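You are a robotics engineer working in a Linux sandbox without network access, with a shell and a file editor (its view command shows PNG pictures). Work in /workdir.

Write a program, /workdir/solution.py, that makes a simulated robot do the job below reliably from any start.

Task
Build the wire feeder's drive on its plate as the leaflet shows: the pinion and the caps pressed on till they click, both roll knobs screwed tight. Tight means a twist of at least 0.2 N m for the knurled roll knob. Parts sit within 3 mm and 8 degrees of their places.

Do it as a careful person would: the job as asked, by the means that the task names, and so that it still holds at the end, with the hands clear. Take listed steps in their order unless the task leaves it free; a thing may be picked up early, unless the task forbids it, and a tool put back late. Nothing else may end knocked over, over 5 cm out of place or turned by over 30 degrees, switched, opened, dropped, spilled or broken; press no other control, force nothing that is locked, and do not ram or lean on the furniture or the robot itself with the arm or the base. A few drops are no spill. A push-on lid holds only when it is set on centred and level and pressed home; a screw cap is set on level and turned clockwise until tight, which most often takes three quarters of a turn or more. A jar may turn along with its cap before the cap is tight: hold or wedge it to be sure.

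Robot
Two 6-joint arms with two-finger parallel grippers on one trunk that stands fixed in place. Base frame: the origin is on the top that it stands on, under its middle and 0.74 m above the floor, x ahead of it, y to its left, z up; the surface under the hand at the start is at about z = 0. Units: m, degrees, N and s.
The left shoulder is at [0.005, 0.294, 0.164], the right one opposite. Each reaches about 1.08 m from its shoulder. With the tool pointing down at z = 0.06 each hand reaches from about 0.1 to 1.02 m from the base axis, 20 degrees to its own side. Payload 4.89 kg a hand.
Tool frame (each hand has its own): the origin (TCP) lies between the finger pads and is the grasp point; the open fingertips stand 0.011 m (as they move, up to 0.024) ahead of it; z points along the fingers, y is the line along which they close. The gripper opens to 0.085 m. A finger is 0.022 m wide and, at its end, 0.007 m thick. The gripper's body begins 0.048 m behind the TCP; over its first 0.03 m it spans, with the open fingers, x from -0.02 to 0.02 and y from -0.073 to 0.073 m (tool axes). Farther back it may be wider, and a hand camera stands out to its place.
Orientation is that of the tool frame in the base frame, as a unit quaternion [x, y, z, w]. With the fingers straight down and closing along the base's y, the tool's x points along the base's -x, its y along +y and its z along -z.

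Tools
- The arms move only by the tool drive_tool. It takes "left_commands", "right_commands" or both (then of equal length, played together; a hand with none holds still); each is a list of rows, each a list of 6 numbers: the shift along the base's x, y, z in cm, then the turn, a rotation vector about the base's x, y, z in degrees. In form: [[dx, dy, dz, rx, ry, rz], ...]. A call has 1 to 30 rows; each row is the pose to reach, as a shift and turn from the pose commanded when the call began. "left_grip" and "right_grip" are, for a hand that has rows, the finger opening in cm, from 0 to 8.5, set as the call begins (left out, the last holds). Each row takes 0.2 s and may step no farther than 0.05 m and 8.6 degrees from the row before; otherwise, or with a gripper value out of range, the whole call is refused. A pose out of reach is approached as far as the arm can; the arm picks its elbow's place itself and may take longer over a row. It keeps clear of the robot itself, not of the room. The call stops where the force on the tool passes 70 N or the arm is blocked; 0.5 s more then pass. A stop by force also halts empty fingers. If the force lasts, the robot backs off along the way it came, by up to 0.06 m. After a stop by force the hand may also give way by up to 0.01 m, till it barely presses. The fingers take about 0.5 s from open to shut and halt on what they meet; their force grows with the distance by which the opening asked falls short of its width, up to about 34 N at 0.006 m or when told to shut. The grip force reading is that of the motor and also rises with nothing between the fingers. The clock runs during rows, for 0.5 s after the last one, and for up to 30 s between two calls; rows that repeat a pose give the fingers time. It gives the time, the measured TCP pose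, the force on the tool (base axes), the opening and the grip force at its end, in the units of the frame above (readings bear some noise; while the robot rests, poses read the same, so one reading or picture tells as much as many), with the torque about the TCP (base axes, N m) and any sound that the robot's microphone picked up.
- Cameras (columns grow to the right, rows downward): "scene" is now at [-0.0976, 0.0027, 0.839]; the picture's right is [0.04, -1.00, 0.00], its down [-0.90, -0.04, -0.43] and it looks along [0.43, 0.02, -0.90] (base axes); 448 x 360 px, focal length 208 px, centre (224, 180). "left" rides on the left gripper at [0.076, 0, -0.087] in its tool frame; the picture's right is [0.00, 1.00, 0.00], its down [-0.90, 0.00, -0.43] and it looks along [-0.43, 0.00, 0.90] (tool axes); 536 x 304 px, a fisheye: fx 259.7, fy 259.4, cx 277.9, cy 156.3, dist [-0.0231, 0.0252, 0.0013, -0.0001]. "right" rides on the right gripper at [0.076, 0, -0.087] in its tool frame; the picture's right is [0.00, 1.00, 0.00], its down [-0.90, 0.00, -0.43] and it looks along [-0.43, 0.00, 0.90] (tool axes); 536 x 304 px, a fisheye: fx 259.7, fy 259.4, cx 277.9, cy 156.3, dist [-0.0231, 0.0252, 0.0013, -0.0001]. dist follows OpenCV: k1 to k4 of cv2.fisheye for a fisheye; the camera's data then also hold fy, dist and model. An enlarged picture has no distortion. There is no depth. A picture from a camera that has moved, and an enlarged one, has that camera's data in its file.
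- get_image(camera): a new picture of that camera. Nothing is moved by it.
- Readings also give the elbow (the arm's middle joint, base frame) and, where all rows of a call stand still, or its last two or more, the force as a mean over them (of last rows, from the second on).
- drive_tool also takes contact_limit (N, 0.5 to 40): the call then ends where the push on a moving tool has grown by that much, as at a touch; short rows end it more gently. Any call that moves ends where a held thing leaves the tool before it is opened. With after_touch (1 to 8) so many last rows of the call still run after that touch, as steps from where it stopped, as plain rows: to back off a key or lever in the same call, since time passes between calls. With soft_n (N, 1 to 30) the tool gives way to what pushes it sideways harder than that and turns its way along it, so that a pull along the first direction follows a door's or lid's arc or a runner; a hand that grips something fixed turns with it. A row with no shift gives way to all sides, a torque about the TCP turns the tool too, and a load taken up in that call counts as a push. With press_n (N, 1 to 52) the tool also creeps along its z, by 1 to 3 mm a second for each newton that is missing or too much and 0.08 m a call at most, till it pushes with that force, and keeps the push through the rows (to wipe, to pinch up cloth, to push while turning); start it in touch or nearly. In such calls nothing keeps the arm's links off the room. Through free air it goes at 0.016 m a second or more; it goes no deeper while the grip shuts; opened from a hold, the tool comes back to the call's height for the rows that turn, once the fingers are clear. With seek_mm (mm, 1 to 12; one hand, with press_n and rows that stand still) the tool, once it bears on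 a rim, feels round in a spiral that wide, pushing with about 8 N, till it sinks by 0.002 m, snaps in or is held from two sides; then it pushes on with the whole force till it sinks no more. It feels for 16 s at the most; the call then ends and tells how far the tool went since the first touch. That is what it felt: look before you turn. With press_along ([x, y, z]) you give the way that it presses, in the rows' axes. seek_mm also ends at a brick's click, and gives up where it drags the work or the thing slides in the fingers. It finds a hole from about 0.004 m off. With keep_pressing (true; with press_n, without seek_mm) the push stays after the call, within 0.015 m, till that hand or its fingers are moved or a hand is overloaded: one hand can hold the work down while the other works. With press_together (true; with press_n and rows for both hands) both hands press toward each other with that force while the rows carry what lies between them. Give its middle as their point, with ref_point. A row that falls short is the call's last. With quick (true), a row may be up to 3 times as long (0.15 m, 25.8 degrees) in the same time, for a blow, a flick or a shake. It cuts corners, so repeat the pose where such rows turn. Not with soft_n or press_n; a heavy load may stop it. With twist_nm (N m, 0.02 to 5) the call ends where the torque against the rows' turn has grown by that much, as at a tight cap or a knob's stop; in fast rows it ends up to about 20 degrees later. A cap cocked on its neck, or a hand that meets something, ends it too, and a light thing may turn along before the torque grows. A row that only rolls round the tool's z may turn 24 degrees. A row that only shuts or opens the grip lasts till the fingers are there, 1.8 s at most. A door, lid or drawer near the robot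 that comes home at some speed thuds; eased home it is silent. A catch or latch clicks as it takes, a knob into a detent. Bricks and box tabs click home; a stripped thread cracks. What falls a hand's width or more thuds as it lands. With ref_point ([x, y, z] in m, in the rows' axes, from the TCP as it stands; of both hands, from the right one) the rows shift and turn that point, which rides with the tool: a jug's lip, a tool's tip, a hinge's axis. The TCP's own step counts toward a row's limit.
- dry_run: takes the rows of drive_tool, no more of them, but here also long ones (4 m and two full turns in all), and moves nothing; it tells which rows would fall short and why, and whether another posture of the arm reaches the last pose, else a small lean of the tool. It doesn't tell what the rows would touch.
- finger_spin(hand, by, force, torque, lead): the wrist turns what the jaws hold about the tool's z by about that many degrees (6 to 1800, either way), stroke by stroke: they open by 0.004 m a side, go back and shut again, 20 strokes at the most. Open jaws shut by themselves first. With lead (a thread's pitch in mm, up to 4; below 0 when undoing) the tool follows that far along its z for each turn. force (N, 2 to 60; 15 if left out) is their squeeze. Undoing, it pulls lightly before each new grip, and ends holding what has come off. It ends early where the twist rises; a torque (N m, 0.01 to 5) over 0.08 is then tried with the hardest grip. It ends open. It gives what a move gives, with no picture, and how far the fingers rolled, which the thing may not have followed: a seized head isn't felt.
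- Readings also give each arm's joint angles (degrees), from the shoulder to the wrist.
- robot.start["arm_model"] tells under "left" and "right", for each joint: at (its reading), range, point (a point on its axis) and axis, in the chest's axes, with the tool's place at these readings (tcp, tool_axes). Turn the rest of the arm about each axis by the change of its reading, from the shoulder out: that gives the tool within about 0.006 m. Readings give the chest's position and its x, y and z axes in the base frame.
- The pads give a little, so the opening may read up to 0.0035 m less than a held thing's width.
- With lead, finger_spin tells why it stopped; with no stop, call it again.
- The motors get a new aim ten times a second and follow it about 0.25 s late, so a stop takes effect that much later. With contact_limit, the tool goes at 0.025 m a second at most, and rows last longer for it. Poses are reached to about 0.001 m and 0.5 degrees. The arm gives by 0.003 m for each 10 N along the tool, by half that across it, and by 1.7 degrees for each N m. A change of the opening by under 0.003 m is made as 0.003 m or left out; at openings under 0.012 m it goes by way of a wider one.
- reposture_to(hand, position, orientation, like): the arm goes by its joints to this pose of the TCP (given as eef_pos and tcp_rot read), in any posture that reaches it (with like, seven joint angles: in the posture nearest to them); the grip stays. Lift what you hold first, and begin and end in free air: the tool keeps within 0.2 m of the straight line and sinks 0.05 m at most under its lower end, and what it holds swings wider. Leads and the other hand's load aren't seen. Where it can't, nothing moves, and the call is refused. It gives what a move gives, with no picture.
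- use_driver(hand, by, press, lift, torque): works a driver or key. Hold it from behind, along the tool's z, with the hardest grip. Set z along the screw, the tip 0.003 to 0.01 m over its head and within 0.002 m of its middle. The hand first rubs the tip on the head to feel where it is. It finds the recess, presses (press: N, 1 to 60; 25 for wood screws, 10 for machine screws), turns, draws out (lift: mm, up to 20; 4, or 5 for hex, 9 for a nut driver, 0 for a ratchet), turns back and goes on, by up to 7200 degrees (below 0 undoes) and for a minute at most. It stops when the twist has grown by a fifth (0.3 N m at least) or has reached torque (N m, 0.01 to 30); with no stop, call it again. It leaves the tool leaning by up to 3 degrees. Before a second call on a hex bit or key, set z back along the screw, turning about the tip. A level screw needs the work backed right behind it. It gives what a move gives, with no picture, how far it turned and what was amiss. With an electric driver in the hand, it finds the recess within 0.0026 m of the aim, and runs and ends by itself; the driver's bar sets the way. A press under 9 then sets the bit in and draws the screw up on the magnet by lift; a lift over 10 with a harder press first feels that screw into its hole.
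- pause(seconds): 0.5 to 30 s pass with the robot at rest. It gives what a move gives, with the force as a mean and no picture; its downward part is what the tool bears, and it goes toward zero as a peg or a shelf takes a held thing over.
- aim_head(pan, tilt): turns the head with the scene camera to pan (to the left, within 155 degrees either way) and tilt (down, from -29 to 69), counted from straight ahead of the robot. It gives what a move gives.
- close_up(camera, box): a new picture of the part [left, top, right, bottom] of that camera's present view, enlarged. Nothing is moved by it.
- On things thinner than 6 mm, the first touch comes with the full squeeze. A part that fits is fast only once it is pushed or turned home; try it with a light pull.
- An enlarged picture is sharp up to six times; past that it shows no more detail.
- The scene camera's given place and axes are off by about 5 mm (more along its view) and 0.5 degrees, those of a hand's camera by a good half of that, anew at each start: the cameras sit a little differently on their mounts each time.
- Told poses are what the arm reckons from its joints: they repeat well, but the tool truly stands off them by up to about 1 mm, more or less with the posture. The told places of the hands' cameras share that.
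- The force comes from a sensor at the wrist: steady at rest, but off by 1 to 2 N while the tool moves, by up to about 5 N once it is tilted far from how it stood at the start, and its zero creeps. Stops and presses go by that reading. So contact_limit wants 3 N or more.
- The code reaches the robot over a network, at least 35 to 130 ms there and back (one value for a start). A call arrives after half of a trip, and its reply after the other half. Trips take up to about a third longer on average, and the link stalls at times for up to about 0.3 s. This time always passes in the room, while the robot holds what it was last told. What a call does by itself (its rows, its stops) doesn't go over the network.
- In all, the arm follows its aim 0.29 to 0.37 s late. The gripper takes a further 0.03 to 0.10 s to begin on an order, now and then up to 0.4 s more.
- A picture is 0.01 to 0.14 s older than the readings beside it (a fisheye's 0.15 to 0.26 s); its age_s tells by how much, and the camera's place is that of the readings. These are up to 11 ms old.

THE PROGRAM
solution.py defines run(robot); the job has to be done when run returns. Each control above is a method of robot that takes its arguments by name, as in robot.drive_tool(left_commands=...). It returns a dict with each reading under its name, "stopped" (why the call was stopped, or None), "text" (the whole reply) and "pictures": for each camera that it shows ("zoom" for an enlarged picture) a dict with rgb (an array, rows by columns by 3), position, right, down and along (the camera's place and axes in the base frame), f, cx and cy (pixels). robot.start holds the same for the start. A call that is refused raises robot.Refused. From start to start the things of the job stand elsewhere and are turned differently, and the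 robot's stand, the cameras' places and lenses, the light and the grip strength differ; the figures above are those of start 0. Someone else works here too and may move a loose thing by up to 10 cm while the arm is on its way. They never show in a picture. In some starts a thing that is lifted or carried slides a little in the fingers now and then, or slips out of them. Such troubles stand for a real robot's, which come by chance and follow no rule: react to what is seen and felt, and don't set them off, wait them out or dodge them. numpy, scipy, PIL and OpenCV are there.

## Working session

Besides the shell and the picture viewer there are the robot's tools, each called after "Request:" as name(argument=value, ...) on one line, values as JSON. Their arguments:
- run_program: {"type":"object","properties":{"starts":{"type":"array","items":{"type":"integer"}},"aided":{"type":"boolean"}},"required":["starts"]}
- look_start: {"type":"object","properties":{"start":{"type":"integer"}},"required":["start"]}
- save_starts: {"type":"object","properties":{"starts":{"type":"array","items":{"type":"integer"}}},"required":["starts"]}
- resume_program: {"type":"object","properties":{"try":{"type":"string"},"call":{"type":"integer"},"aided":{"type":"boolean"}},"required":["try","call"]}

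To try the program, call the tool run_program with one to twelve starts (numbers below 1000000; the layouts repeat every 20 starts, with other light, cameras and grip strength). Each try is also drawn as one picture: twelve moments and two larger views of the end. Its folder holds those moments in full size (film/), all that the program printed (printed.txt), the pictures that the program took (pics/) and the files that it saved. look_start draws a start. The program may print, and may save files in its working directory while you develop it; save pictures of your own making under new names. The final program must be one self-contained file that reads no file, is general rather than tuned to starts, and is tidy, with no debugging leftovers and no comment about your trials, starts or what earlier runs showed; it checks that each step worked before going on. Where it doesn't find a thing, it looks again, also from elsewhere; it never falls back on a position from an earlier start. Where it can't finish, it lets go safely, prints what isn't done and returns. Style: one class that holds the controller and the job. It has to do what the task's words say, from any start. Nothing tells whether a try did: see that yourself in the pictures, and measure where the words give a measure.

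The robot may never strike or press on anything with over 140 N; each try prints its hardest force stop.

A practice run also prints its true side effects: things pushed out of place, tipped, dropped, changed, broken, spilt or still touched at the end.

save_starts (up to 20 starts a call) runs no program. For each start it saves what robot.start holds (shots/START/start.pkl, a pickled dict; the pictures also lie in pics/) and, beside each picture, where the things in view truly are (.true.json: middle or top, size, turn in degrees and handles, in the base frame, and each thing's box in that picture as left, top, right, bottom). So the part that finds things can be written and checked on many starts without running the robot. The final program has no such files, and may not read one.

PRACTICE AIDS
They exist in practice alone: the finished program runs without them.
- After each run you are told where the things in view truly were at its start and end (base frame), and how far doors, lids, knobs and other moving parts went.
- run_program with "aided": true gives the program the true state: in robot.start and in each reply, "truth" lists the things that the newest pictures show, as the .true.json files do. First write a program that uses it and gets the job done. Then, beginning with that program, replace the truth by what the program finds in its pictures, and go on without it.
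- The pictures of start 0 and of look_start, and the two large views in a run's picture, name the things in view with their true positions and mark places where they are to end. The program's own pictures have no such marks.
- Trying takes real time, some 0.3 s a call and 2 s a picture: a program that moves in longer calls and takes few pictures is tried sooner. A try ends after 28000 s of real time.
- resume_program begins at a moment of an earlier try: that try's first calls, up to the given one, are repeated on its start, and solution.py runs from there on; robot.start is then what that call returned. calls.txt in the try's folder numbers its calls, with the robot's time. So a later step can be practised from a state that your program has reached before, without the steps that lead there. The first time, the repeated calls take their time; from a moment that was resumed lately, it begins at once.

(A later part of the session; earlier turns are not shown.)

```bash
cd /workdir && sed -n 1,400p src/control.py
```

```text
SIDE = {"left": 1, "right": -1}
OTHER = {"left": "right", "right": "left"}
OPEN = 0.085
TRAVEL_HEIGHT = 0.165
UP = np.array([0, 0, 1.0, 0, 0])
HOVER = 0.045
PICK_GAP, TIGHT_GAP, RELEASE_GAP = 0.010, 0.005, 0.0035
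LEAN_LIMITS = (-65, 45)
KNOB_PITCH_MM, KNOB_TWIST = 1.25, 0.3
ATTEMPTS = 12
SHOULDER_HEIGHT, UPPER_ARM, FOREARM = 0.164, 0.425, 0.392


def stance(position, yaw, lean=0.0):
    """A tool pose as x, y, z, yaw and lean; lean tips the fingers about their closing line, away from the camera."""
    return np.r_[position, yaw, lean].astype(float)


def frame_of(target):
    return pose(target[:3], turn("z", target[3]) @ turn("y", 180 - target[4]))


def stance_of(tool, near_yaw):
    yaw = np.degrees(np.arctan2(-tool[0, 1], tool[1, 1]))
    return stance(tool[:3, 3], near_yaw + (yaw - near_yaw + 180) % 360 - 180,
                  np.degrees(np.arctan2(-tool[2, 0], -tool[2, 2])))


def lifted(target):
    """The stance, drawn back along the fingers to the height at which the empty hand travels."""
    fingers = frame_of(target)[:3, 2]
    return stance(target[:3] + fingers * max(0.0, TRAVEL_HEIGHT - target[2]) / fingers[2], *target[3:])


def divided(route, step, swing):
    """Stances along the route that lie no more than step (m) and swing (degrees) apart."""
    points = [route[0]]
    for target in route[1:]:
        change = target - points[-1]
        count = int(np.ceil(max(np.linalg.norm(change[:3]) / step, np.hypot(*change[3:]) / swing, 0.1)))
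        points += list(np.linspace(points[-1], target, count + 1)[1:])
    return np.array(points)


def righting(up):
    """The lean that brings a held part most nearly upright, given its up in the tool's axes, and the tilt left."""
    wanted = np.degrees(np.arctan2(-up[0], -up[2]))
    lean = np.clip((wanted + 190) % 360 - 190, *LEAN_LIMITS)
    return lean, np.degrees(np.arccos(np.clip(frame_of(stance((0, 0, 0), 0, lean))[2, :3] @ up, -1, 1)))


def check(condition, trouble):
    if not condition:
        raise RuntimeError(trouble)


class WireDriveBuilder:
    """Drives the robot and builds the wire drive."""

    def __init__(self, robot):
        self.robot = robot
        self.state = dict(robot.start)
        self.shoulder = {hand: np.array(robot.start["arm_model"][hand]["point"][0][:2]) for hand in SIDE}
        self.lens = {camera: view_of(picture) for camera, picture in robot.start["pictures"].items()}
        self.mount = {hand: inverse(self.tool(hand)) @ self.lens[hand].frame for hand in SIDE}
        self.mount_error = {hand: np.zeros(6) for hand in SIDE}
        self.scene_error = pose()
        self.hand = "left"
        self.sounds = []
        self.plate = {}
        self.leaflet = []
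        self.loose = []
        self.fitted = []
        self.held = None
        self.astray = None
        self.lost_at = np.array([0.2, 0])
        self.unseen = np.zeros((0, 3))
        self.eyes = []
        self.hints = []
        self.phantoms = []
        self.failed_grasps = []

    # Controller: every motion is made by the working hand while the other one is parked.

    def call(self, control, **arguments):
        reply = getattr(self.robot, control)(**arguments)
        self.state.update(reply)
        self.sounds.append(str(reply.get("heard") or ""))
        if self.held and self.opening() < 0.65 * self.held.width:
            self.held = None
            raise RuntimeError("it slipped out of the fingers")
        return reply

    def tool(self, hand=None):
        hand = hand or self.hand
        return pose(self.state[hand + "_eef_pos"], Rotation.from_quat(self.state[hand + "_tcp_rot"]).as_matrix())

    def opening(self):
        return self.state[self.hand + "_gripper_width"]

    def here(self):
        angles = self.state[self.hand + "_joint angles"]
        return stance_of(self.tool(), SIDE[self.hand] * (angles[-1] - angles[0]))

    def heading(self, position):
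        """The yaw of the arm's plane, with the wrist at this position."""
        dx, dy = position[:2] - self.shoulder[self.hand]
        return np.degrees(np.arctan2(dy, dx) + SIDE[self.hand] * np.arcsin(min(0.7, 0.134 / np.hypot(dx, dy))))

    def wrist(self, tool):
        """The middles of the three housings of the wrist, from the hand backward."""
        centre = moved(tool, (0, 0, -0.243))
        sideways = turn("z", self.heading(centre))[:, 1]
        inward = centre + 0.1 * unit(np.cross(sideways, tool[:3, 2]))
        return np.array([centre, inward, inward + 0.127 * SIDE[self.hand] * sideways])

    def stance_for(self, tool):
        return stance_of(tool, self.heading(moved(tool, (0, 0, -0.243))))

    def cramped(self, target):
        """Whether the wrist comes too near the trunk at this stance, or the elbow swings out past the bench's side."""
        centre, inward, _ = self.wrist(frame_of(target))
        foot, ahead = self.shoulder[self.hand], turn("z", self.heading(centre))[:2, 0]
        out, up = (inward[:2] - foot) @ ahead, inward[2] - SHOULDER_HEIGHT
        span = np.hypot(out, up)
        rise = np.arctan2(up, out) + np.arccos(min(1, (UPPER_ARM ** 2 + span ** 2 - FOREARM ** 2) / (2 * UPPER_ARM * span)))
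        elbow = foot + UPPER_ARM * np.cos(rise) * ahead
        return np.linalg.norm(centre[:2] - foot) < 0.255 or centre[0] < 0.1 or abs(elbow[1]) > 0.595

    def strain(self, target):
        """How far (degrees) the wrist is turned from its middle; endless where the arm cannot fold or turn so far."""
        turned = abs(target[3] - self.heading(moved(frame_of(target), (0, 0, -0.243))))
        return np.inf if turned > 168 or self.cramped(target) else turned

    def room(self, target, opening, obstacles):
        """The clearance that hand and wrist have at this stance."""
        tool = frame_of(target)
        return min(distance(moved(tool, hand_shape(round(opening / MM)).hull), obstacles, 0.008),
                   distance(self.wrist(tool), obstacles, 0.063) - 0.055)

    def raised(self, target):
        """The stance, no lower than hand and load need to pass over the parts, the assembly and the leaflet."""
        tool = frame_of(target)
        points = [moved(tool, hand_shape(round(self.opening() / MM)).hull)]
        points += [self.wrist(tool) + (x, 0, -0.05) for x in (-0.04, 0.04)]
        points += [moved(tool @ self.held.relative, self.held.kind.corners)] if self.held else []
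        points = np.vstack(points)
        floor = np.where(over_plate(self.plate[self.hand], points, 0.015), ASSEMBLY_HEIGHT + 0.01, 0.043)
        for _, leaflet in self.leaflet:
            x, y, _ = moved(inverse(leaflet), points).T
            floor = np.maximum(floor, (np.abs(x) < 0.235) * np.minimum(1.71 * (y + 0.015), 0.285))
        return target + UP * max(0.0, np.max(floor - points[:, 2]))

    def eased(self, target):
        """The stance, as far ahead as arm and hand need to pass the trunk."""
        ways = (target + (ahead, 0, 0, 0, 0) for ahead in np.arange(0, 0.3, 0.01))
        return next((way for way in ways if not self.cramped(way) and self.room(way, OPEN, self.trunk()) > 0.007), target)

    def rows_to(self, targets):
        tool = self.tool()
        turns = Rotation.from_matrix([frame_of(target)[:3, :3] @ tool[:3, :3].T for target in targets])
        return np.hstack([(np.array(targets)[:, :3] - tool[:3, 3]) * 100, turns.as_rotvec(degrees=True)])

    def drive(self, rows, opening=None, **options):
        options[self.hand + "_commands"] = np.round(rows, 4).tolist()
        if opening is not None:
            options[self.hand + "_grip"] = float(np.clip(opening, 0, OPEN) * 100)
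        return self.call("drive_tool", **options)

    def move(self, *route, opening=None, step=0.035, **options):
        """Moves through the stances; false if the hand was stopped or fell short."""
        points = list(divided([self.here(), *route], step, 7.5)[1:])
        while points:
            batch, points = points[:22], points[22:]
            reply = self.drive(self.rows_to(batch + ([] if points else batch[-1:])), opening, **options)
            if reply["stopped"] or np.linalg.norm(self.here()[:3] - batch[-1][:3]) > 0.006:
                return False
        return True

    def travel(self, target, opening=None):
        """Goes to the stance over everything that stands in between."""
        ends = [self.here(), target] if self.held else [lifted(self.here()), lifted(target)]
        line = divided(ends, 0.03, 7)
        for cleared in (self.eased, self.raised):
            line += maximum_filter1d([cleared(way) - way for way in line], 3, axis=0)
        arrived = self.move(ends[0], *line, ends[1], target, opening=opening)
        almost = not self.state["stopped"] and np.linalg.norm(self.here()[:3] - target[:3]) < 0.03
        check(arrived or almost and self.move(target), "the hand was held up on its way")

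    def settle(self, target):
        for _ in range(3):
            error = np.abs(self.here() - target)
            if np.all(error < (0.2 * MM, 0.2 * MM, 0.8 * MM, 0.3, 0.3)):
                break
            self.move(target)

    def feel_down(self, target):
        """Goes down to the stance till something is touched; gives how far above it the hand stopped."""
        self.move(target - UP * MM, step=0.003, contact_limit=6)
        return self.here()[2] - target[2]

    def press(self, force, **options):
        self.drive(np.zeros((8, 6)), press_n=force, press_along=[0, 0, -1], **options)

        self.drive(np.zeros((3, 6)), opening)

    def reaches(self, *targets):
        """Whether the arm can take up these stances in turn, well clear of the leaflet."""
        if any(self.room(way, OPEN, self.leaflet) < 0.007 for target in targets for way in (target + UP * HOVER, lifted(target))):
            return False
        route = [self.here()]
        for target in targets:
            route += [*map(self.eased, divided([lifted(route[-1]), lifted(target)], 0.2, 45)), target]
        rows = self.rows_to(route[1:])
        for before, row in zip(rows[:-1, 3:], rows[1:, 3:]):
            row[:] = min((row + laps * unit(row) for laps in (-360, 0, 360)), key=lambda way: np.linalg.norm(way - before))
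        return "every row is in reach" in self.robot.dry_run(**{self.hand + "_commands": rows.tolist()})["text"]

    def park(self):
        place = stance((0.40, SIDE[self.hand] * 0.42, 0.33), 0)
        if np.linalg.norm(self.here()[:3] - place[:3]) > 0.01:
            (self.travel if self.plate else self.move)(place)

    def work_with(self, hand):
        if hand != self.hand:
            self.park()
            self.hand = hand

    def nearer_hand(self, point):
        return min(SIDE, key=lambda hand: np.linalg.norm(point[:2] - self.shoulder[hand]) - 0.1 * (hand == self.hand))

    # Seeing

    def close_up(self, point, size):
        """An enlarged picture from the hand's camera that shows about size (m) round the point."""
        lens, error = self.lens[self.hand], self.mount_error[self.hand]
        camera = nudged(self.tool() @ self.mount[self.hand], error)
        height, width = lens.rgb.shape[:2]
        half = int(np.clip(lens.focal[0] * np.arctan(size / 2 / np.linalg.norm(point - camera[:3, 3])),
                           width / 12, height / 2))
        u, v = np.clip(pixels(lens, point, camera), half, (width - half, height - half)).astype(int).tolist()
        reply = self.robot.close_up(camera=self.hand, box=[u - half, v - half, u + half, v + half])
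        view = view_of(reply["pictures"]["zoom"])
        view.told, view.frame = view.frame, nudged(view.frame, error)
        view.robot = [(hand_shape(round(self.opening() / MM)), self.tool())]
        return view

    def scene_view(self, centre, half_x, half_y):
        """An enlarged picture of a level rectangle from the head's camera."""
        lens = self.lens["scene"]
        size = np.array(lens.rgb.shape[1::-1])
        corners = pixels(lens, [np.add(centre, (x, y, 0)) for x in (-half_x, half_x) for y in (-half_y, half_y)])
        half = min(0.5, np.max(np.ptp(corners, axis=0) / size) / 2) * size
        middle = np.clip((corners.min(0) + corners.max(0)) / 2, half, size - half)
        reply = self.robot.close_up(camera="scene", box=np.r_[middle - half, middle + half].astype(int).tolist())
        view = view_of(reply["pictures"]["zoom"])
        view.frame = self.scene_error @ view.frame
        for hand, side in SIDE.items():
            arm = flat(*self.shoulder[hand], 0, -side * self.state[hand + "_joint angles"][0])
            view.robot.append((upper_arm_shape(side, moved(inverse(arm), self.state[hand + "_elbow"])[::2] / MM), arm))
        return view

    def facing(self, point, yaw, lean, range_):
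        """The stance from which the hand's camera looks straight at the point from that far."""
        camera = frame_of(stance((0, 0, 0), yaw, lean)) @ self.mount[self.hand]
        return stance(point - camera[:3, 2] * range_ - camera[:3, 3], yaw, lean)

    def fitted_bodies(self):
        return [(seat.kind.body, self.plate[self.hand] @ seat.frame) for seat in self.fitted]

    def assembly(self):
        return [(PLATE, self.plate[self.hand]), (PLATE_STAND, self.plate[self.hand])] + self.fitted_bodies()

    def trunk(self):
        return [(MAST, pose())] + [(ARM_FOOT, flat(*foot, 0)) for foot in self.shoulder.values()]

    def fixtures(self):
        return self.assembly() + self.trunk() + self.leaflet

    def obstacles(self, but=None):
        return self.fixtures() + [(TABLE, pose())] + [(part.kind.body, part.frame) for part in self.loose if part is not but]

    def find_fixtures(self):
        """Finds the plate and the leaflet, and how the cameras truly sit."""
        for hand in SIDE:
            self.hand = hand
            self.park()
        for tilt, reach, half in ((None, 0.16, 0.3), (64, 0.24, 0.36), (56, 0.3, 0.45)):
            if tilt:
                self.call("aim_head", pan=0, tilt=tilt)
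                self.lens["scene"] = view_of(self.robot.get_image(camera="scene")["pictures"]["scene"])
            seen, quality = find_plate(self.scene_view((0.42, 0, 0.08), 0.27, half), reach)
            if quality > 0.35:
                break
        check(quality > 0.35, "the plate was not found")
        self.plate = {hand: seen for hand in SIDE}
        for hand in SIDE:
            self.work_with(hand)
            self.calibrate(self.plate[OTHER[hand]])
        self.park()
        plate = self.plate[self.hand]
        self.scene_error = plate @ inverse(seen)
        self.leaflet = [(LEAFLET_STAND, find_leaflet(self.scene_view(moved(plate, (0, 0.24, 0.05)), 0.2, 0.38), plate))]

    def calibrate(self, plate):
        """Finds the plate as this arm reckons it and the true seat of its camera, from several sides."""
        views, matches = [], []
        for yaw, lean, range_ in ((0, -22, 0.25), (50, 0, 0.23), (-30, 18, 0.21), (-110, 0, 0.23)):
            self.travel(self.facing(plate[:3, 3], yaw * SIDE[self.hand], lean, range_), OPEN)
            view = self.close_up(plate[:3, 3], 0.22)
            frame, _ = search(view, PLATE, spun(plate, (-2, 0, 2)), 0.01 if views else 0.02, 0.002)
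            frame, quality = fit([view], PLATE, frame, (5, 5, 5, 1, 1, 2), (4, 3, 2, 1.2, 0.8))
            if quality > 0.3:
                plate = plate if views else flat(*frame[:2, 3], PLATE_HEIGHT, yaw_of(frame))
                views.append(view)
                matches.append(find_edges(view, PLATE, frame, 0.7 * MM))
        check(len(views) > 1, "the hand's camera does not see the plate")

        def residuals(values):
            frame, mount, sways = nudged(plate, values[:6]), values[6:12], values[12:].reshape(-1, 6)
            return np.concatenate([misfit(match, frame, nudged(nudged(view.told, mount), sway))
                                   for match, view, sway in zip(matches, views, sways)])

        spread = np.r_[0.01, 0.01, 0.002, 0.002, 0.002, 0.05, [0.004] * 3, [0.008] * 3,
                       ([0.0002] * 3 + [0.0004] * 3) * len(views)]
        values, weights = np.zeros(len(spread)), np.concatenate([match.weight for match in matches])
        for noise in (3, 1, 0.3, 0.15):
            values = solve(residuals, weights, values, spread, noise * MM)
        self.plate[self.hand], self.mount_error[self.hand] = nudged(plate, values[:6]), values[6:12]

    def observe(self, view):
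        """Brings the list of loose parts up to date with a view; gives the view with its guesses at the part that is astray."""
        view, assembly = coarser(view, landing(view, view.centre, 0), 0.8 * MM), self.assembly()
        view.in_sight = bench_pixels(view) & ~grown(silhouette(view, self.trunk() + self.leaflet), 1)
        view.bench = view.in_sight & ~grown(silhouette(view, assembly), 1)
        if view.bench.sum() < 500:
            return None
        view.labels, view.outlines = colour_labels(view), outline_pixels(view, assembly)
        upright = list(spot_standing(view, self.fixtures()))
        fallen = list(spot_fallen(view, assembly, self.astray)) if self.astray else []
        view.guesses = sorted((part for part in upright + fallen if part.kind is self.astray), key=lambda part: -part.score)
        for part in view.guesses:
            part.score -= 0.12 * sum(close_to(part, point, 0.02) for point in self.phantoms)
        for part in fallen:
            part.score -= 0.1
        likely = [part for part in upright + fallen if part.score > (0.23 if part.kind is self.astray else 0.42)]
        likely = distinct(sorted(likely, key=lambda part: -part.score), view.frame[:3, 3])
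        found = [part for part in likely if part.score > 0.42]
        self.hints += likely[len(found):]
        hidden_parts = [part for part in self.loose if shown(view, view.bench, part.kind, part.frame) < 0.97]
        self.loose = distinct(sorted(found + hidden_parts, key=lambda part: -part.score - 0.2 * any(part is new for new in found)))
        self.unseen = self.unseen[~on_mask(view, ~grown(~view.bench, 22), self.unseen)]
        return view

    def look_at(self, point, along=(0, 0, 0)):
        """Looks round a point with the nearer hand's camera, from a fresh side from which little of it is hidden."""
        self.work_with(self.nearer_hand(point))
        point = np.r_[point[:2], (PLATE_HEIGHT + 0.02) * over_plate(self.plate[self.hand], point, -0.004)]
        patch = point + np.vstack([ring((0, 0, 2), radius, count=12) for radius in (20, 40)]) * MM
        outward = np.degrees(np.arctan2(*(point[:2] - self.shoulder[self.hand])[::-1]))
        fixtures, choices = self.fixtures(), []
        for yaw, lean in product(range(-160, 161, 40), (12, 0, -12, -28, -45)):
            target = self.facing(point, outward + yaw, lean, 0.29)
            if np.isfinite(self.strain(target)):
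                eye = (frame_of(target) @ self.mount[self.hand])[:3, 3]
                stale = sum(np.exp(-np.sum((eye - earlier) ** 2) / 0.09 ** 2) for earlier in self.eyes[-3:])
                cost = hidden(patch, eye, fixtures).mean() + 0.4 * stale - abs(unit(eye - point) @ along)
                choices.append((cost + abs(yaw) / 2000 + abs(lean + 12) / 1000, target, eye))
        for _, target, eye in sorted(choices, key=lambda choice: choice[0])[:25]:
            if self.room(target, OPEN, fixtures) > 0.007 and self.reaches(target):
                self.eyes.append(eye)
                self.travel(target, OPEN)
                return self.observe(self.close_up(point, 0.28))
        return None

    def survey(self, enough):
        """Looks over the bench from the head, then with the hands where that is hidden, till enough is found."""
        spots, fixtures = np.mgrid[0.04:0.67:0.02, -0.56:0.57:0.02, 0:1].reshape(3, -1).T, self.fixtures()
        self.unseen = spots = spots[[distance([spot + (0, 0, 0.01)], fixtures) > 0.012 for spot in spots]]
        self.park()
        for x, y in sorted(product((0.22, 0.47), (-0.42, -0.14, 0.14, 0.42)), key=lambda tile: np.hypot(*(tile - self.lost_at))):
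            if not enough():
                self.observe(self.scene_view((x, y, 0), 0.15, 0.17))
        for _ in range(2):
            for x in (-0.05, 0.05):
                if self.astray and not enough():
                    self.look_at(moved(self.plate[self.hand], (x, 0, 0)))
            for _ in range(4):
                if self.hints and not enough():
                    self.examine(middle_of(max(self.hints, key=lambda hint: hint.score)))
            for _ in range(16):
                if len(self.unseen) and not enough():
                    gaps = np.linalg.norm(self.unseen[:, None] - self.unseen, axis=2)
                    best = np.argmax(np.sum(gaps < 0.09, 1) / (0.3 + np.linalg.norm(self.unseen[:, :2] - self.lost_at, axis=1)) ** 2)
                    spot, self.unseen = self.unseen[best], self.unseen[gaps[best] > 0.05]
                    self.look_at(spot)
            self.unseen = spots
```

```bash
cd /workdir && sed -n 401,790p src/control.py; cat src/trace.py
```

```text
    def known(self, part_kind):
        return [part for part in self.loose if part.kind is part_kind]

    def accounted_for(self, part_kind):
        return len(self.known(part_kind)) >= sum(seat.kind is part_kind for seat in SEATS[len(self.fitted):])

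    def forget(self, part):
        self.loose = [other for other in self.loose if other is not part]

    def examine(self, point):
        """Looks from two sides for the part that is astray; gives it as it lies, or None if it is not near the point."""
        views, obstacles = [self.look_at(point), self.look_at(point)], self.fixtures() + [(TABLE, pose())]
        poses = [triangulate(pair, guess, obstacles) for pair in ([views, views[::-1]] if all(views) else [])
                 for guess in [guess for guess in pair[0].guesses if close_to(guess, point, 0.035)][:6]]
        part = max((found for found in poses if found.score > 0.35), key=lambda found: found.score, default=None)
        if part and part.kind is CENTRE:
            self.tell_up(part)
        self.loose = [other for other in self.loose if not (other.kind is self.astray and close_to(other, point, 0.035))]
        self.hints = [hint for hint in self.hints if not close_to(hint, point, 0.035)]
        if part is None:
            self.phantoms.append(point)
        else:
            part.frame = flat(*part.frame[:2, 3], 0, yaw_of(part.frame)) if standing(part) else part.frame
            self.loose = distinct([part] + self.loose)
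        return part

    def tell_up(self, guide):
        """Only the bore in its end faces shows which way up the square centre guide lies."""
        contrasts = np.zeros(len(QUARTER_TURNS))
        for way in guide.frame @ QUARTER_TURNS:
            if contrasts.max() < 0.25 and self.look_at(middle_of(guide), way[:3, 0]):
                view = self.close_up(middle_of(guide), 0.08)
                frame, _ = locate(view, CENTRE, guide.frame, 0.004, (2, 2, 0.5, 2, 2, 2))
                contrasts += [bore_contrast(view, turned) for turned in frame @ QUARTER_TURNS]
        guide.frame = guide.frame @ QUARTER_TURNS[contrasts.argmax()]

    def confirm(self, part_kind, point):
        """Looks for a standing part where it was last seen; gives it, or None if it is not there any more."""
        for _ in range(2):
            view = self.look_at(point)
            part = min(self.known(part_kind), key=lambda part: np.linalg.norm(middle_of(part) - point), default=None)
            if view and part and close_to(part, point, 0.12):
                return part
        return None

    def find(self, part_kind):
        """The part of this kind that is to be taken next, freshly seen from near."""
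        for _ in range(10):
            if not (self.accounted_for(part_kind) if self.astray else self.known(part_kind)):
                self.astray = part_kind
                self.survey(lambda: self.accounted_for(part_kind))
            if not self.known(part_kind):
                break
            point = middle_of(min(self.known(part_kind), key=lambda part: np.linalg.norm(middle_of(part) - self.here()[:3])
                                  if standing(part) else -part.score))
            if part := self.examine(point) if self.astray else self.confirm(part_kind, point):
                return part
        raise LookupError(f"no {part_kind.name} is to be seen")

    # Planning

    def clearance(self, grasp, part):
        """The room that the hand has on its way down to a grasp and while it shuts."""
        others, least = self.obstacles(but=part), np.inf
        everything, opening = others + [(part.kind.body, part.frame)], grasp.hold.width + grasp.gap
        for height, width, obstacles in ((0, opening, everything), (0, grasp.hold.width, [(TABLE, pose())]),
                                         (0.012, opening, everything), (HOVER, OPEN, others)):
            if least > -MM:
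                least = min(least, self.room(grasp.stance + UP * height, width, obstacles))
        return least

    def upright_grasps(self, part):
        """The ways to take a standing part from straight above, best first."""
        grasps = []
        for rank, hold in enumerate(part.kind.grips):
            point = moved(part.frame, hold.tips) + (0, 0, tip_reach(hold.width))
            for yaw in range(0, 360, 10) if hold.closing is None else yaw_of(part.frame) + hold.closing + np.array([-90, 90]):
                target = self.stance_for(frame_of(stance(point, yaw)))
                grasp = Record(hold=hold, stance=target, gap=PICK_GAP, relative=inverse(frame_of(target)) @ part.frame)
                if np.isfinite(self.strain(target)) and (clear := self.clearance(grasp, part)) > MM:
                    grasp.merit = min(clear / MM, 4) - 2 * rank - self.strain(target) / 100 - self.misgiving(target)
                    grasps.append(grasp)
        return sorted(grasps, key=lambda grasp: -grasp.merit)

    def any_grasps(self, part):
        """The ways to take a part however it lies; those by which it can be set upright have the most merit."""
        up = part.frame[:3, 2]
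        for rank, hold in enumerate(part.kind.grips):
            line = up if hold.closing is None else part.frame[:3, :3] @ turn("z", hold.closing)[:, 0]
            for yaw in np.degrees(np.arctan2(line[1], line[0])) + np.arange(0, 360, 10):
                skew = np.degrees(np.arcsin(min(1, abs(line @ turn("z", yaw)[:, 1]))))
                skew = skew if hold.closing is None else 90 - skew
                for lean in (0, 15, -15, 28, -28, 37, -40, 45, -50, -60) if skew < 25 else ():
                    tool = frame_of(stance(moved(part.frame, hold.centre), yaw, lean)) @ pose((0, 0, -tip_reach(hold.width)))
                    target, (final_lean, tilt) = self.stance_for(tool), righting(up @ tool[:3, :3])
                    merit = -(rank + skew / 8 + tilt / 8 + 4 * (tilt > 12) + (lean ** 2 + final_lean ** 2) / 1800
                              + self.strain(target) / 100 + self.misgiving(target))
                    for aside, depth, gap in product((0, 6, -6), (8, 5, 2.5), (PICK_GAP, TIGHT_GAP)) if np.isfinite(merit) else ():
                        yield Record(hold=hold, gap=gap, stance=np.r_[moved(tool, (aside * MM, 0, depth * MM)), target[3:]],
                                     merit=merit + depth / 5 - abs(aside) / 6 - (gap < PICK_GAP))

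    def misgiving(self, target):
        """Counts against a grasp that is like one that has failed."""
        return 1.5 * sum(np.all(np.abs(target - failed) < (0.02, 0.02, 0.02, 25, 12)) for failed in self.failed_grasps)

    def placings(self, grasp, goals, obstacles):
        """The ways to bring a part, held by this grasp, to one of the goal poses, best first."""
        ways = []
        for goal in goals:
            target = self.stance_for(goal @ inverse(grasp.relative))
            if np.isfinite(self.strain(target)):
                clear = self.room(target, grasp.hold.width + RELEASE_GAP, obstacles)
                ways.append(Record(goal=goal, stance=target, clear=clear, merit=2 * min(clear / MM, 3) - self.strain(target) / 100))
        return sorted(ways, key=lambda way: -way.merit)

    def seatings(self, grasp, seat):
        goals = spun(self.plate[self.hand] @ seat.frame, np.arange(0, 360, seat.kind.symmetry or 2))
        return self.placings(grasp, goals, self.fixtures())

    def plan_fitting(self, part, seat):
        """An upright grasp that also suits the seat; None if there is none."""
        grasps = self.upright_grasps(part) if standing(part) else []
        plans = [(grasp, way) for grasp in (grasps if part.kind.symmetry else grasps[:3])
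                 for way in self.seatings(grasp, seat)[:2] if way.clear > -0.3 * MM]
        return next((grasp for grasp, way in sorted(plans, key=lambda plan: -plan[0].merit - plan[1].merit)[:6]
                     if self.reaches(grasp.stance, way.stance)), None)

    def plan_moving(self, part):
        """The best grasp, leaning if need be, by which a part can be put in a better place; None if there is none."""
        best, out_of_reach = None, set()
        for grasp in sorted(self.any_grasps(part), key=lambda grasp: -grasp.merit):
            attitude = tuple(grasp.stance[3:])
            if best and grasp.merit < best.merit:
                break
            if attitude not in out_of_reach and (clear := self.clearance(grasp, part)) > -MM:
                grasp.merit -= 0.4 * max(0.0, 4 - clear / MM) + 4 * max(0.0, 1.5 - clear / MM)
                if best is None or grasp.merit > best.merit:
                    if self.reaches(grasp.stance):
                        best = grasp
                    else:
                        out_of_reach.add(attitude)
        return best

    def spare_place(self):
        """How to set the held part down, as upright as may be, on a clear patch of the bench well within reach."""
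        held, obstacles = self.held, self.obstacles()
        things = [body for body in obstacles if body[0] is not TABLE]
        foot = np.r_[self.shoulder[self.hand], 0]
        spots = [moved(flat(*foot, -SIDE[self.hand] * angle), (radius, 0, 0))
                 for radius in np.arange(0.3, 0.51, 0.02) for angle in range(-12, 80, 4)]
        spots.sort(key=lambda spot: 0.03 * np.linalg.norm(spot - self.here()[:3]) - 0.25 * min(0.4, np.linalg.norm(spot - foot))
                   - distance([spot + (0, 0, 0.008)], things, 0.08))
        for share, spot in product((1, 0.8, 0.5), spots[:12]):
            tool = frame_of(stance((0, 0, 0), 0, share * righting(held.relative[:3, 2])[0]))
            frame = tool @ held.relative
            lowest = min(moved(frame, held.kind.corners)[:, 2].min(), moved(tool, hand_shape(round(self.opening() / MM)).hull)[:, 2].min())
            goal = pose(spot - np.r_[moved(frame, held.kind.middle)[:2], lowest]) @ frame
            for way in self.placings(held, spun(goal, np.arange(0, 360, 20), held.kind.middle), obstacles)[:3]:
                if way.clear > 0 and self.reaches(way.stance):
                    return way
        raise RuntimeError("there is no room to set it down")

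    # The job

    def pick(self, part, grasp):
        part_kind, hold, upright = part.kind, grasp.hold, standing(part)
        self.travel(grasp.stance + UP * HOVER, OPEN)
        view = self.close_up(middle_of(part), 2 * part_kind.radius + 0.04)
        frame, quality = locate(view, part_kind, part.frame, 0.009, (3, 3, 0.3, 0, 0, 4) if upright else (3, 3, 0.5, 3, 3, 4),
                                self.fixtures(), pose(middle_of(part)))
        self.forget(part)
        self.eyes.clear()
        self.failed_grasps.append(grasp.stance)
        check(quality > 0.35, "it is no longer where it was seen")
        turned = yaw_of(frame @ inverse(part.frame)) if part_kind.symmetry else 0
        target = grasp.stance + np.r_[moved(frame, hold.centre) - moved(part.frame, hold.centre), turned, 0]
        self.move(target + UP * 0.034, opening=hold.width + grasp.gap)
        check(self.feel_down(target + UP * MM) < 2 * MM, "something is in the fingers' way")
        self.set_grip(0)
        if abs(self.opening() - hold.width) > (0.005 if upright else 0.6 * hold.width):
            self.release()
            raise RuntimeError("it is not in the fingers")
        self.held = Record(kind=part_kind, hold=hold, width=self.opening(), quality=0.0, relative=inverse(self.tool()) @ frame)
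        if not self.move(self.here() + UP * HOVER, **({} if upright else {"contact_limit": 15})):
            self.release()
            raise RuntimeError("it is caught on something")
        self.failed_grasps.pop()
        self.hints, self.phantoms = [], []

    def release(self, gap=RELEASE_GAP):
        self.held = None
        self.set_grip(self.opening() + gap)
        self.move(self.here() + UP * HOVER)

    def set_aside(self):
        """Sets the held part down on a clear patch of the bench."""
        way = self.spare_place()
        self.travel(self.raised(way.stance))
        self.feel_down(way.stance - UP * 0.005)
        self.loose.append(Record(kind=self.held.kind, frame=way.goal, score=0.0))
        self.release(PICK_GAP)

    def put_down(self):
        """Sets what is still held down where the hand is."""
        if self.held:
            self.feel_down(self.here() * (1 - UP))
            self.release()

    def let_go(self):
        """Leaves the hand empty and clear."""
        if self.held:
            self.move(self.raised(self.here()), contact_limit=15)
            self.set_aside()
        self.set_grip(self.opening() + RELEASE_GAP)
        self.move(self.raised(self.here()))

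    def fetch(self, seat):
        """Takes a part for the seat, first setting it up in the open if it cannot be taken the right way."""
        for _ in range(6):
            part = self.find(seat.kind)
            self.work_with(self.nearer_hand(middle_of(part)))
            if grasp := self.plan_fitting(part, seat):
                return self.pick(part, grasp)
            if not (grasp := self.plan_moving(part)):
                self.work_with(OTHER[self.hand])
                grasp = self.plan_moving(part)
            self.forget(part)
            check(grasp, "the fingers cannot get at it")
            self.pick(part, grasp)
            self.set_aside()
        raise RuntimeError("it could not be taken in a grip that suits its place")

    def aim(self, goal):
        """Sees the held part and the plate in one picture; gives the stance that has the part at the goal."""
        held, tool, plate = self.held, self.tool(), self.plate[self.hand]
        basis = tool @ pose(moved(held.relative, held.hold.centre))
        frame, play = tool @ held.relative, 2.5
        if held.hold.closing is not None:
            askew = (yaw_of(frame) - self.here()[3] + 45) % 90 - 45
            frame, play = spun(frame, [-askew], held.hold.centre)[0], 0.2
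        view = self.close_up(moved(frame, held.kind.middle), 0.1)
        frame, quality = locate(view, held.kind, frame, 0.009, (0.15, 1, 3, 0.3, 0.7, play), (), basis, tool[:3, 1:3].T)
        check(quality > max(0.35, 0.7 * held.quality), "it has shifted in the fingers")
        held.relative, held.quality = inverse(tool) @ frame, quality
        if not held.kind.symmetry:
            goal = flat(*goal[:3, 3], yaw_of(frame))
        return stance_of(self.plate_shift(view, held.kind, frame) @ goal @ inverse(held.relative), self.here()[3])

    def plate_shift(self, view, part_kind, frame):
        """What takes the plate from where the arm reckons it to where a view shows it, past a part with this pose."""
        plate = self.plate[self.hand]
        seen, _ = fit([view], PLATE, plate, (0.7, 0.7, 0.4, 0.05, 0.05, 0.15), (1.2, 0.8, 0.6),
                      [(part_kind.body, frame)] + self.fitted_bodies())
        return seen @ inverse(plate)

    def insert(self, seat):
        """Lowers the held part on to its pin or into its pocket; gives its pose there and the stance for that."""
        ways = self.seatings(self.held, seat)
        way = next((way for way in ways[:6] if way.clear > -1.5 * MM and self.reaches(way.stance)), None)
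        check(way, "its place cannot be reached in this grip")
        home, above = way.stance, UP * (seat.entry + 0.006)
        slack = {None: 2.0, "press": 4.0, "screw": 9.5}[seat.kind.fastening] * MM
        self.travel(self.raised(home + above))
        for feeling in ({}, {"seek_mm": 3}, {"seek_mm": 5}):
            self.move(home + above + UP * 0.004, contact_limit=6)
            home = self.aim(way.goal)
            self.settle(home + above)
            high, before = self.feel_down(home), np.inf
            while slack < high < before - MM:
                self.press(10, **feeling)
                high, before, feeling = self.here()[2] - home[2], high, {}
            if high <= slack:
                return way.goal, home
            self.move(self.here() + UP * (above[2] - high))
        raise RuntimeError("it does not go on to its place")

    def clicked(self):
        return any("snap" in sound or "click" in sound for sound in self.sounds)

    def push(self, seat, force):
        """Pushes a part down with the shut fingertips."""
        top = moved(self.plate[self.hand] @ seat.frame, (0, 0, seat.kind.corners[:, 2].max()))
        target = stance(top + (0, 0, tip_reach(0)), self.here()[3])
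        self.travel(target + UP * (seat.entry + 0.01), 0)
        self.feel_down(target - UP * 0.003)
        self.press(force)
        self.move(self.here() + UP * 0.02)

    def press_on(self, seat):
        self.press(30)
        self.release()
        for force in (40, 50):
            if not self.clicked():
                self.push(seat, force)
        check(self.clicked(), "it did not click")

    def screw_on(self, home):
        self.press(5)
        self.held = None
        for _ in range(5):
            reply = self.call("finger_spin", hand=self.hand, by=720, force=20, torque=KNOB_TWIST, lead=KNOB_PITCH_MM)
            tight = "twist" in (reply["stopped"] or "")
            if tight:
                break
            if self.here()[2] < home[2]:
                self.move(self.here() + UP * (home[2] - self.here()[2]))
        self.move(self.here() + UP * HOVER)
        check(tight, "it did not get tight")

    def seated(self, seat, goal):
        """Looks whether a part sits at the goal."""
        self.move(lifted(self.here()), opening=OPEN)
        view = self.close_up(moved(goal, seat.kind.middle), 2 * seat.kind.radius + 0.06)
        shift = self.plate_shift(view, seat.kind, goal)
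        others = [(body, shift @ frame) for body, frame in self.assembly()]
        frame, quality = locate(view, seat.kind, shift @ goal, 0, (0.5, 0.5, 2, 1, 1, 4), others, axes=np.eye(3)[2:])
        return quality > 0.45 and np.linalg.norm((frame - shift @ goal)[:3, 3]) < 2.8 * MM

    def feel_seated(self, hold, home):
        """Takes hold of a part at its seat once more and bears down on it."""
        self.travel(home + UP * HOVER, hold.width + RELEASE_GAP)
        there = self.feel_down(home + UP * MM) < 2 * MM
        if there:
            self.set_grip(0)
            there = abs(self.opening() - hold.width) < 0.002
        if there:
            self.press(15)
            there = self.here()[2] - home[2] < 0.003
        self.release()
        check(there, "it does not sit at its place")

    def install(self, seat):
        self.fetch(seat)
        hold = self.held.hold
        self.sounds.clear()
        goal, home = self.insert(seat)
        if seat.kind.fastening == "press":
            self.press_on(seat)
        elif seat.kind.fastening == "screw":
            self.screw_on(home)
        else:
            self.release()
        if not self.seated(seat, goal):
            self.feel_seated(hold, home)
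        self.fitted.append(seat)

    def recover(self, part_kind):
        """After a step that went wrong: empties the hand, and looks for the part if it has gone astray."""
        place = moved(self.tool(), (0, 0, 0.02))
        self.let_go()
        if not self.accounted_for(part_kind):
            self.astray, self.lost_at = part_kind, place[:2]
            self.look_at(place)

    def complete(self, seat):
        if self.astray is not seat.kind:
            self.astray = None
        for attempt in range(ATTEMPTS):
            try:
                if attempt:
                    self.recover(seat.kind)
                return self.install(seat)
            except (RuntimeError, self.robot.Refused) as trouble:
                print(f"{seat.name}: {trouble}")
        raise LookupError(f"the {seat.name} could not be fitted")

    def build(self):
        try:
            self.find_fixtures()
            self.survey(lambda: all(self.accounted_for(part_kind) for part_kind in KINDS))
            for seat in SEATS:
                self.complete(seat)
        except (LookupError, RuntimeError, self.robot.Refused) as trouble:
            print(f"Stopped: {trouble}")
        for step in (self.let_go, self.put_down, self.park) if self.held else (self.park,):
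            with suppress(RuntimeError, self.robot.Refused):
                step()
        missing = [seat.name for seat in SEATS[len(self.fitted):]]
        print("Not done: " + ", ".join(missing) if missing else "The wire drive is built.")


def run(robot):
    WireDriveBuilder(robot).build()


# ---- development trace
import os, pickle, time, sys, traceback
T0 = time.time(); B = []; COUNT = [0]; TRUTH = [[]]
NAMES = {PINION.name: 'motor pinion', GEAR.name: 'roll gear', INLET.name: 'inlet wire guide', CENTRE.name: 'centre wire guide',
         OUTLET.name: 'outlet wire guide', FEED_ROLL.name: 'grooved feed roll', PRESSURE_ROLL.name: 'plain pressure roll', KNOB.name: 'knurled roll knob'}
LOG = open('log.txt', 'w', buffering=1)
def log(*a):
    print('%6.1f %5d' % (B[0].state['time_s'], time.time() - T0), *a, file=LOG)
def r1(v, k=1000): return (np.array(v) * k).round(1).tolist()
def overlay(view, items, tag):
    im = np.ascontiguousarray(view.rgb[..., ::-1]).copy()
    for body, frame, others, text in items:
        for u, v in pixels(view, moved(frame, body.points[contour(view, body, frame, others)])):
            cv2.circle(im, (int(round(u * 8)), int(round(v * 8))), 7, (0, 0, 255), -1, cv2.LINE_AA, 3)
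        if text: cv2.putText(im, text, tuple(int(x) for x in np.clip(pixels(view, frame[:3, 3]), -999, 9999)), 0, 0.5, (255, 0, 255))
    COUNT[0] += 1; cv2.imwrite('o%03d_%s.jpg' % (COUNT[0], tag), im, [1, 80]); return COUNT[0]
def keep(view, n, **more):
    b = B[0]
    pickle.dump(dict(view=Record(frame=view.frame, focal=view.focal, centre=view.centre, lens=None, rgb=cv2.imencode('.png', view.rgb)[1], robot=view.robot, cache={}),
                     tool=b.tool(), opening=b.opening(), plate=b.plate[b.hand], hand=b.hand, fitted=len(b.fitted), leaflet=b.leaflet and b.leaflet[0][1], truth=TRUTH[0], **more), open('v%03d.pkl' % n, 'wb'))
def tilt_of(f): return round(float(np.degrees(np.arccos(np.clip(f[2, 2], -1, 1)))), 1)
def against(k, frame):
    m = moved(frame, k.middle); ts = [t for t in TRUTH[0] if t['name'] == NAMES.get(k.name, k.name)]
    t = min(ts, key=lambda t: np.linalg.norm(t['centre'] - m), default=None)
    return t and (r1(t['centre'] - m), t['tilt'], k.symmetry and round((t['yaw'] - yaw_of(frame) + 180) % 360 - 180, 1))
def ptext(p): return p and (p.kind.name, r1(middle_of(p)), 'tilt', tilt_of(p.frame), 'score', round(float(p.score), 2), 'truth', against(p.kind, p.frame))
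_locate = locate
def locate(view, k, frame, reach, spread, others=(), *a, **kw):
    out, q = _locate(view, k, frame, reach, spread, others, *a, **kw)
    tag = sys._getframe(1).f_code.co_name
    n = overlay(view, [(k.looks[-1], out, others, '')], tag)
    keep(view, n, kind=k.name, start=frame, out=out)
    log('    locate', tag, 'o%d' % n, 'q %.2f' % q, 'shift', r1(out[:3, 3] - frame[:3, 3]), 'yaw %.1f' % yaw_of(out @ inverse(frame)), 'tilt', tilt_of(out), 'truth', against(k, out))
    return out, q
def traced(name, show):
    inner = getattr(WireDriveBuilder, name)
    def outer(self, *a, **k):
        t = time.process_time()
        try: out = inner(self, *a, **k)
        except Exception as e:
            log('  !!', name, type(e).__name__, e); raise
        text = show(self, out, *a, **k)
        if text is not None: log(' ', name, text, *(['cpu %.1f' % (time.process_time() - t)] if time.process_time() - t > 1.5 else []))
        return out
    setattr(WireDriveBuilder, name, outer)
def show_call(s, out, control, **k):
    st = (out.get('stopped') or ''); st = '' if 'changed by as much' in st else st
    if st or out.get('heard') or control == 'finger_spin' or 'press_n' in k:
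        return control, k.get('press_n'), st[:150], out.get('heard'), out.get('fingers rolled'), r1(s.here()[:3]), s.state[s.hand + '_ft_force'], s.opening()
def show_observe(s, out, view):
    items = [(p.kind.body, p.frame, (), '%s %.2f' % (p.kind.name[:6], p.score)) for p in s.loose if inside(view, pixels(view, p.frame[:3, 3]))]
    n = overlay(view, items, 'observe'); keep(view, n, astray=s.astray and s.astray.name)
    bad = [ptext(p) for p in s.loose if inside(view, pixels(view, p.frame[:3, 3])) and p.kind is not PIVOT_CAP and
           (not (t := against(p.kind, p.frame)) or np.linalg.norm(t[0]) > 8 or t[2] and abs(t[2]) % (p.kind.symmetry - 10) > 10)]
    return 'o%d' % n, len(s.loose), 'guesses', [round(float(g.score), 2) for g in (out.guesses if out else [])[:4]], *(['ODD', bad] if bad else [])
def sx(t): return r1(t[:3]) + r1(t[3:], 1)
for name, show in dict(call=show_call, observe=show_observe,
        calibrate=lambda s, o, p: (s.hand, r1(s.plate[s.hand][:3, 3]), round(yaw_of(s.plate[s.hand]), 2), r1(s.mount_error[s.hand][:3])),
        find_fixtures=lambda s, o: ('leaflet', r1(s.leaflet[0][1][:3, 3]), round(yaw_of(s.leaflet[0][1]), 1)),
        survey=lambda s, o, *a: (len(s.loose), [k.name for k in KINDS if not s.accounted_for(k)]),
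        look_at=lambda s, o, p, *a: (s.hand, r1(p), sx(s.here()), o is not None),
        tell_up=lambda s, o, p: ptext(p), examine=lambda s, o, *a: ptext(o) or 'none', confirm=lambda s, o, *a: None if o else 'none', find=lambda s, o, k: ptext(o), recover=lambda s, o, k: '',
        plan_fitting=lambda s, o, p, seat: o and (sx(o.stance), round(o.merit, 1), o.hold.width) or 'none',
        plan_moving=lambda s, o, p: o and (sx(o.stance), round(o.merit, 1), o.hold.width, o.gap) or 'none',
        spare_place=lambda s, o: (sx(o.stance), tilt_of(o.goal)),
        pick=lambda s, o, p, g: s.opening(), set_aside=lambda s, o: sx(s.here()),
        feel_down=lambda s, o, t: (r1(o), s.opening()), aim=lambda s, o, g: (sx(o), r1(s.room(o, s.held.hold.width + RELEASE_GAP, s.fixtures()))),
        insert=lambda s, o, *a: None, seated=lambda s, o, *a: o, feel_seated=lambda s, o, *a: 'ok', push=lambda s, o, *a: '', let_go=lambda s, o: '', travel=lambda s, o, *a: None,
        reaches=lambda s, o, *a: None if o else ('NO', [sx(t) for t in a])).items():
    traced(name, show)
_complete = WireDriveBuilder.complete
def complete(self, seat):
    n = [i for i, x in enumerate(SEATS) if x is seat][0]
    if n < len(self.fitted): return
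    if LAST is not None and n >= LAST: raise LookupError('practice limit')
    self.call('pause', seconds=0.5)
    log('SEAT', n, seat.name)
    pickle.dump(dict(hand=self.hand, plate=self.plate, mount_error=self.mount_error, mount=self.mount, scene_error=self.scene_error, shoulder=self.shoulder, lens=self.lens,
                     leaflet=self.leaflet[0][1], loose=[(p.kind.name, p.frame, p.score) for p in self.loose], n=n), open('seat%02d.pkl' % n, 'wb'))
    try: _complete(self, seat)
    except LookupError as e:
        if not DROPS: raise
        log('GAVE UP', seat.name, e); print('gave up', seat.name); self.let_go(); self.fitted.append(seat)
WireDriveBuilder.complete = complete
_insert = WireDriveBuilder.insert; STAGED = set()
def insert(self, seat):
    # practice of the recovery: the program itself opens the fingers on the way
    n = len(self.fitted)
    if n in DROPS and n not in STAGED:
        STAGED.add(n); rng = np.random.default_rng(int(abs(self.plate['left'][0, 3]) * 1e7) + n)
        ways = self.seatings(self.held, seat); a, b = self.here(), self.raised(ways[0].stance + UP * (seat.entry + 0.006))
        share = rng.uniform(*DROPS[n]); way = self.raised(self.eased(a + (b - a) * share))
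        self.travel(way); log('STAGED DROP', seat.name, round(share, 2), sx(way))
        held, self.held = self.held, None
        self.drive([[0, 0, 0, 0, 0, 0]] * 4, self.opening() + 0.012); self.set_grip(0); self.held = held; self.set_grip(0)
    return _insert(self, seat)
WireDriveBuilder.insert = insert
def run(robot):
    close_up = robot.close_up
    def wrapped(**k):
        r = close_up(**k); TRUTH[0] = r.get('truth') or []; return r
    robot.close_up = wrapped
    if RESUME:
        now = dict(robot.start); robot.start = pickle.load(open('/workdir/shots/0/start.pkl', 'rb'))
    if DROPS: globals()['ATTEMPTS'] = 5
    b = WireDriveBuilder(robot); B.append(b)
    if RESUME:
        d = pickle.load(open(RESUME, 'rb')); b.state.update(now); b.fitted = SEATS[:d.pop('n')]; b.leaflet = [(LEAFLET_STAND, d.pop('leaflet'))]
        b.loose = [Record(kind=[k for k in KINDS if k.name == n][0], frame=f, score=sc) for n, f, sc in d.pop('loose')]
        b.__dict__.update(d); b.find_fixtures = lambda: None
        survey = b.survey
        def once(e): b.survey = survey
        b.survey = once
    try: b.build()
    except Exception: log(traceback.format_exc()); raise
    log('END')
```

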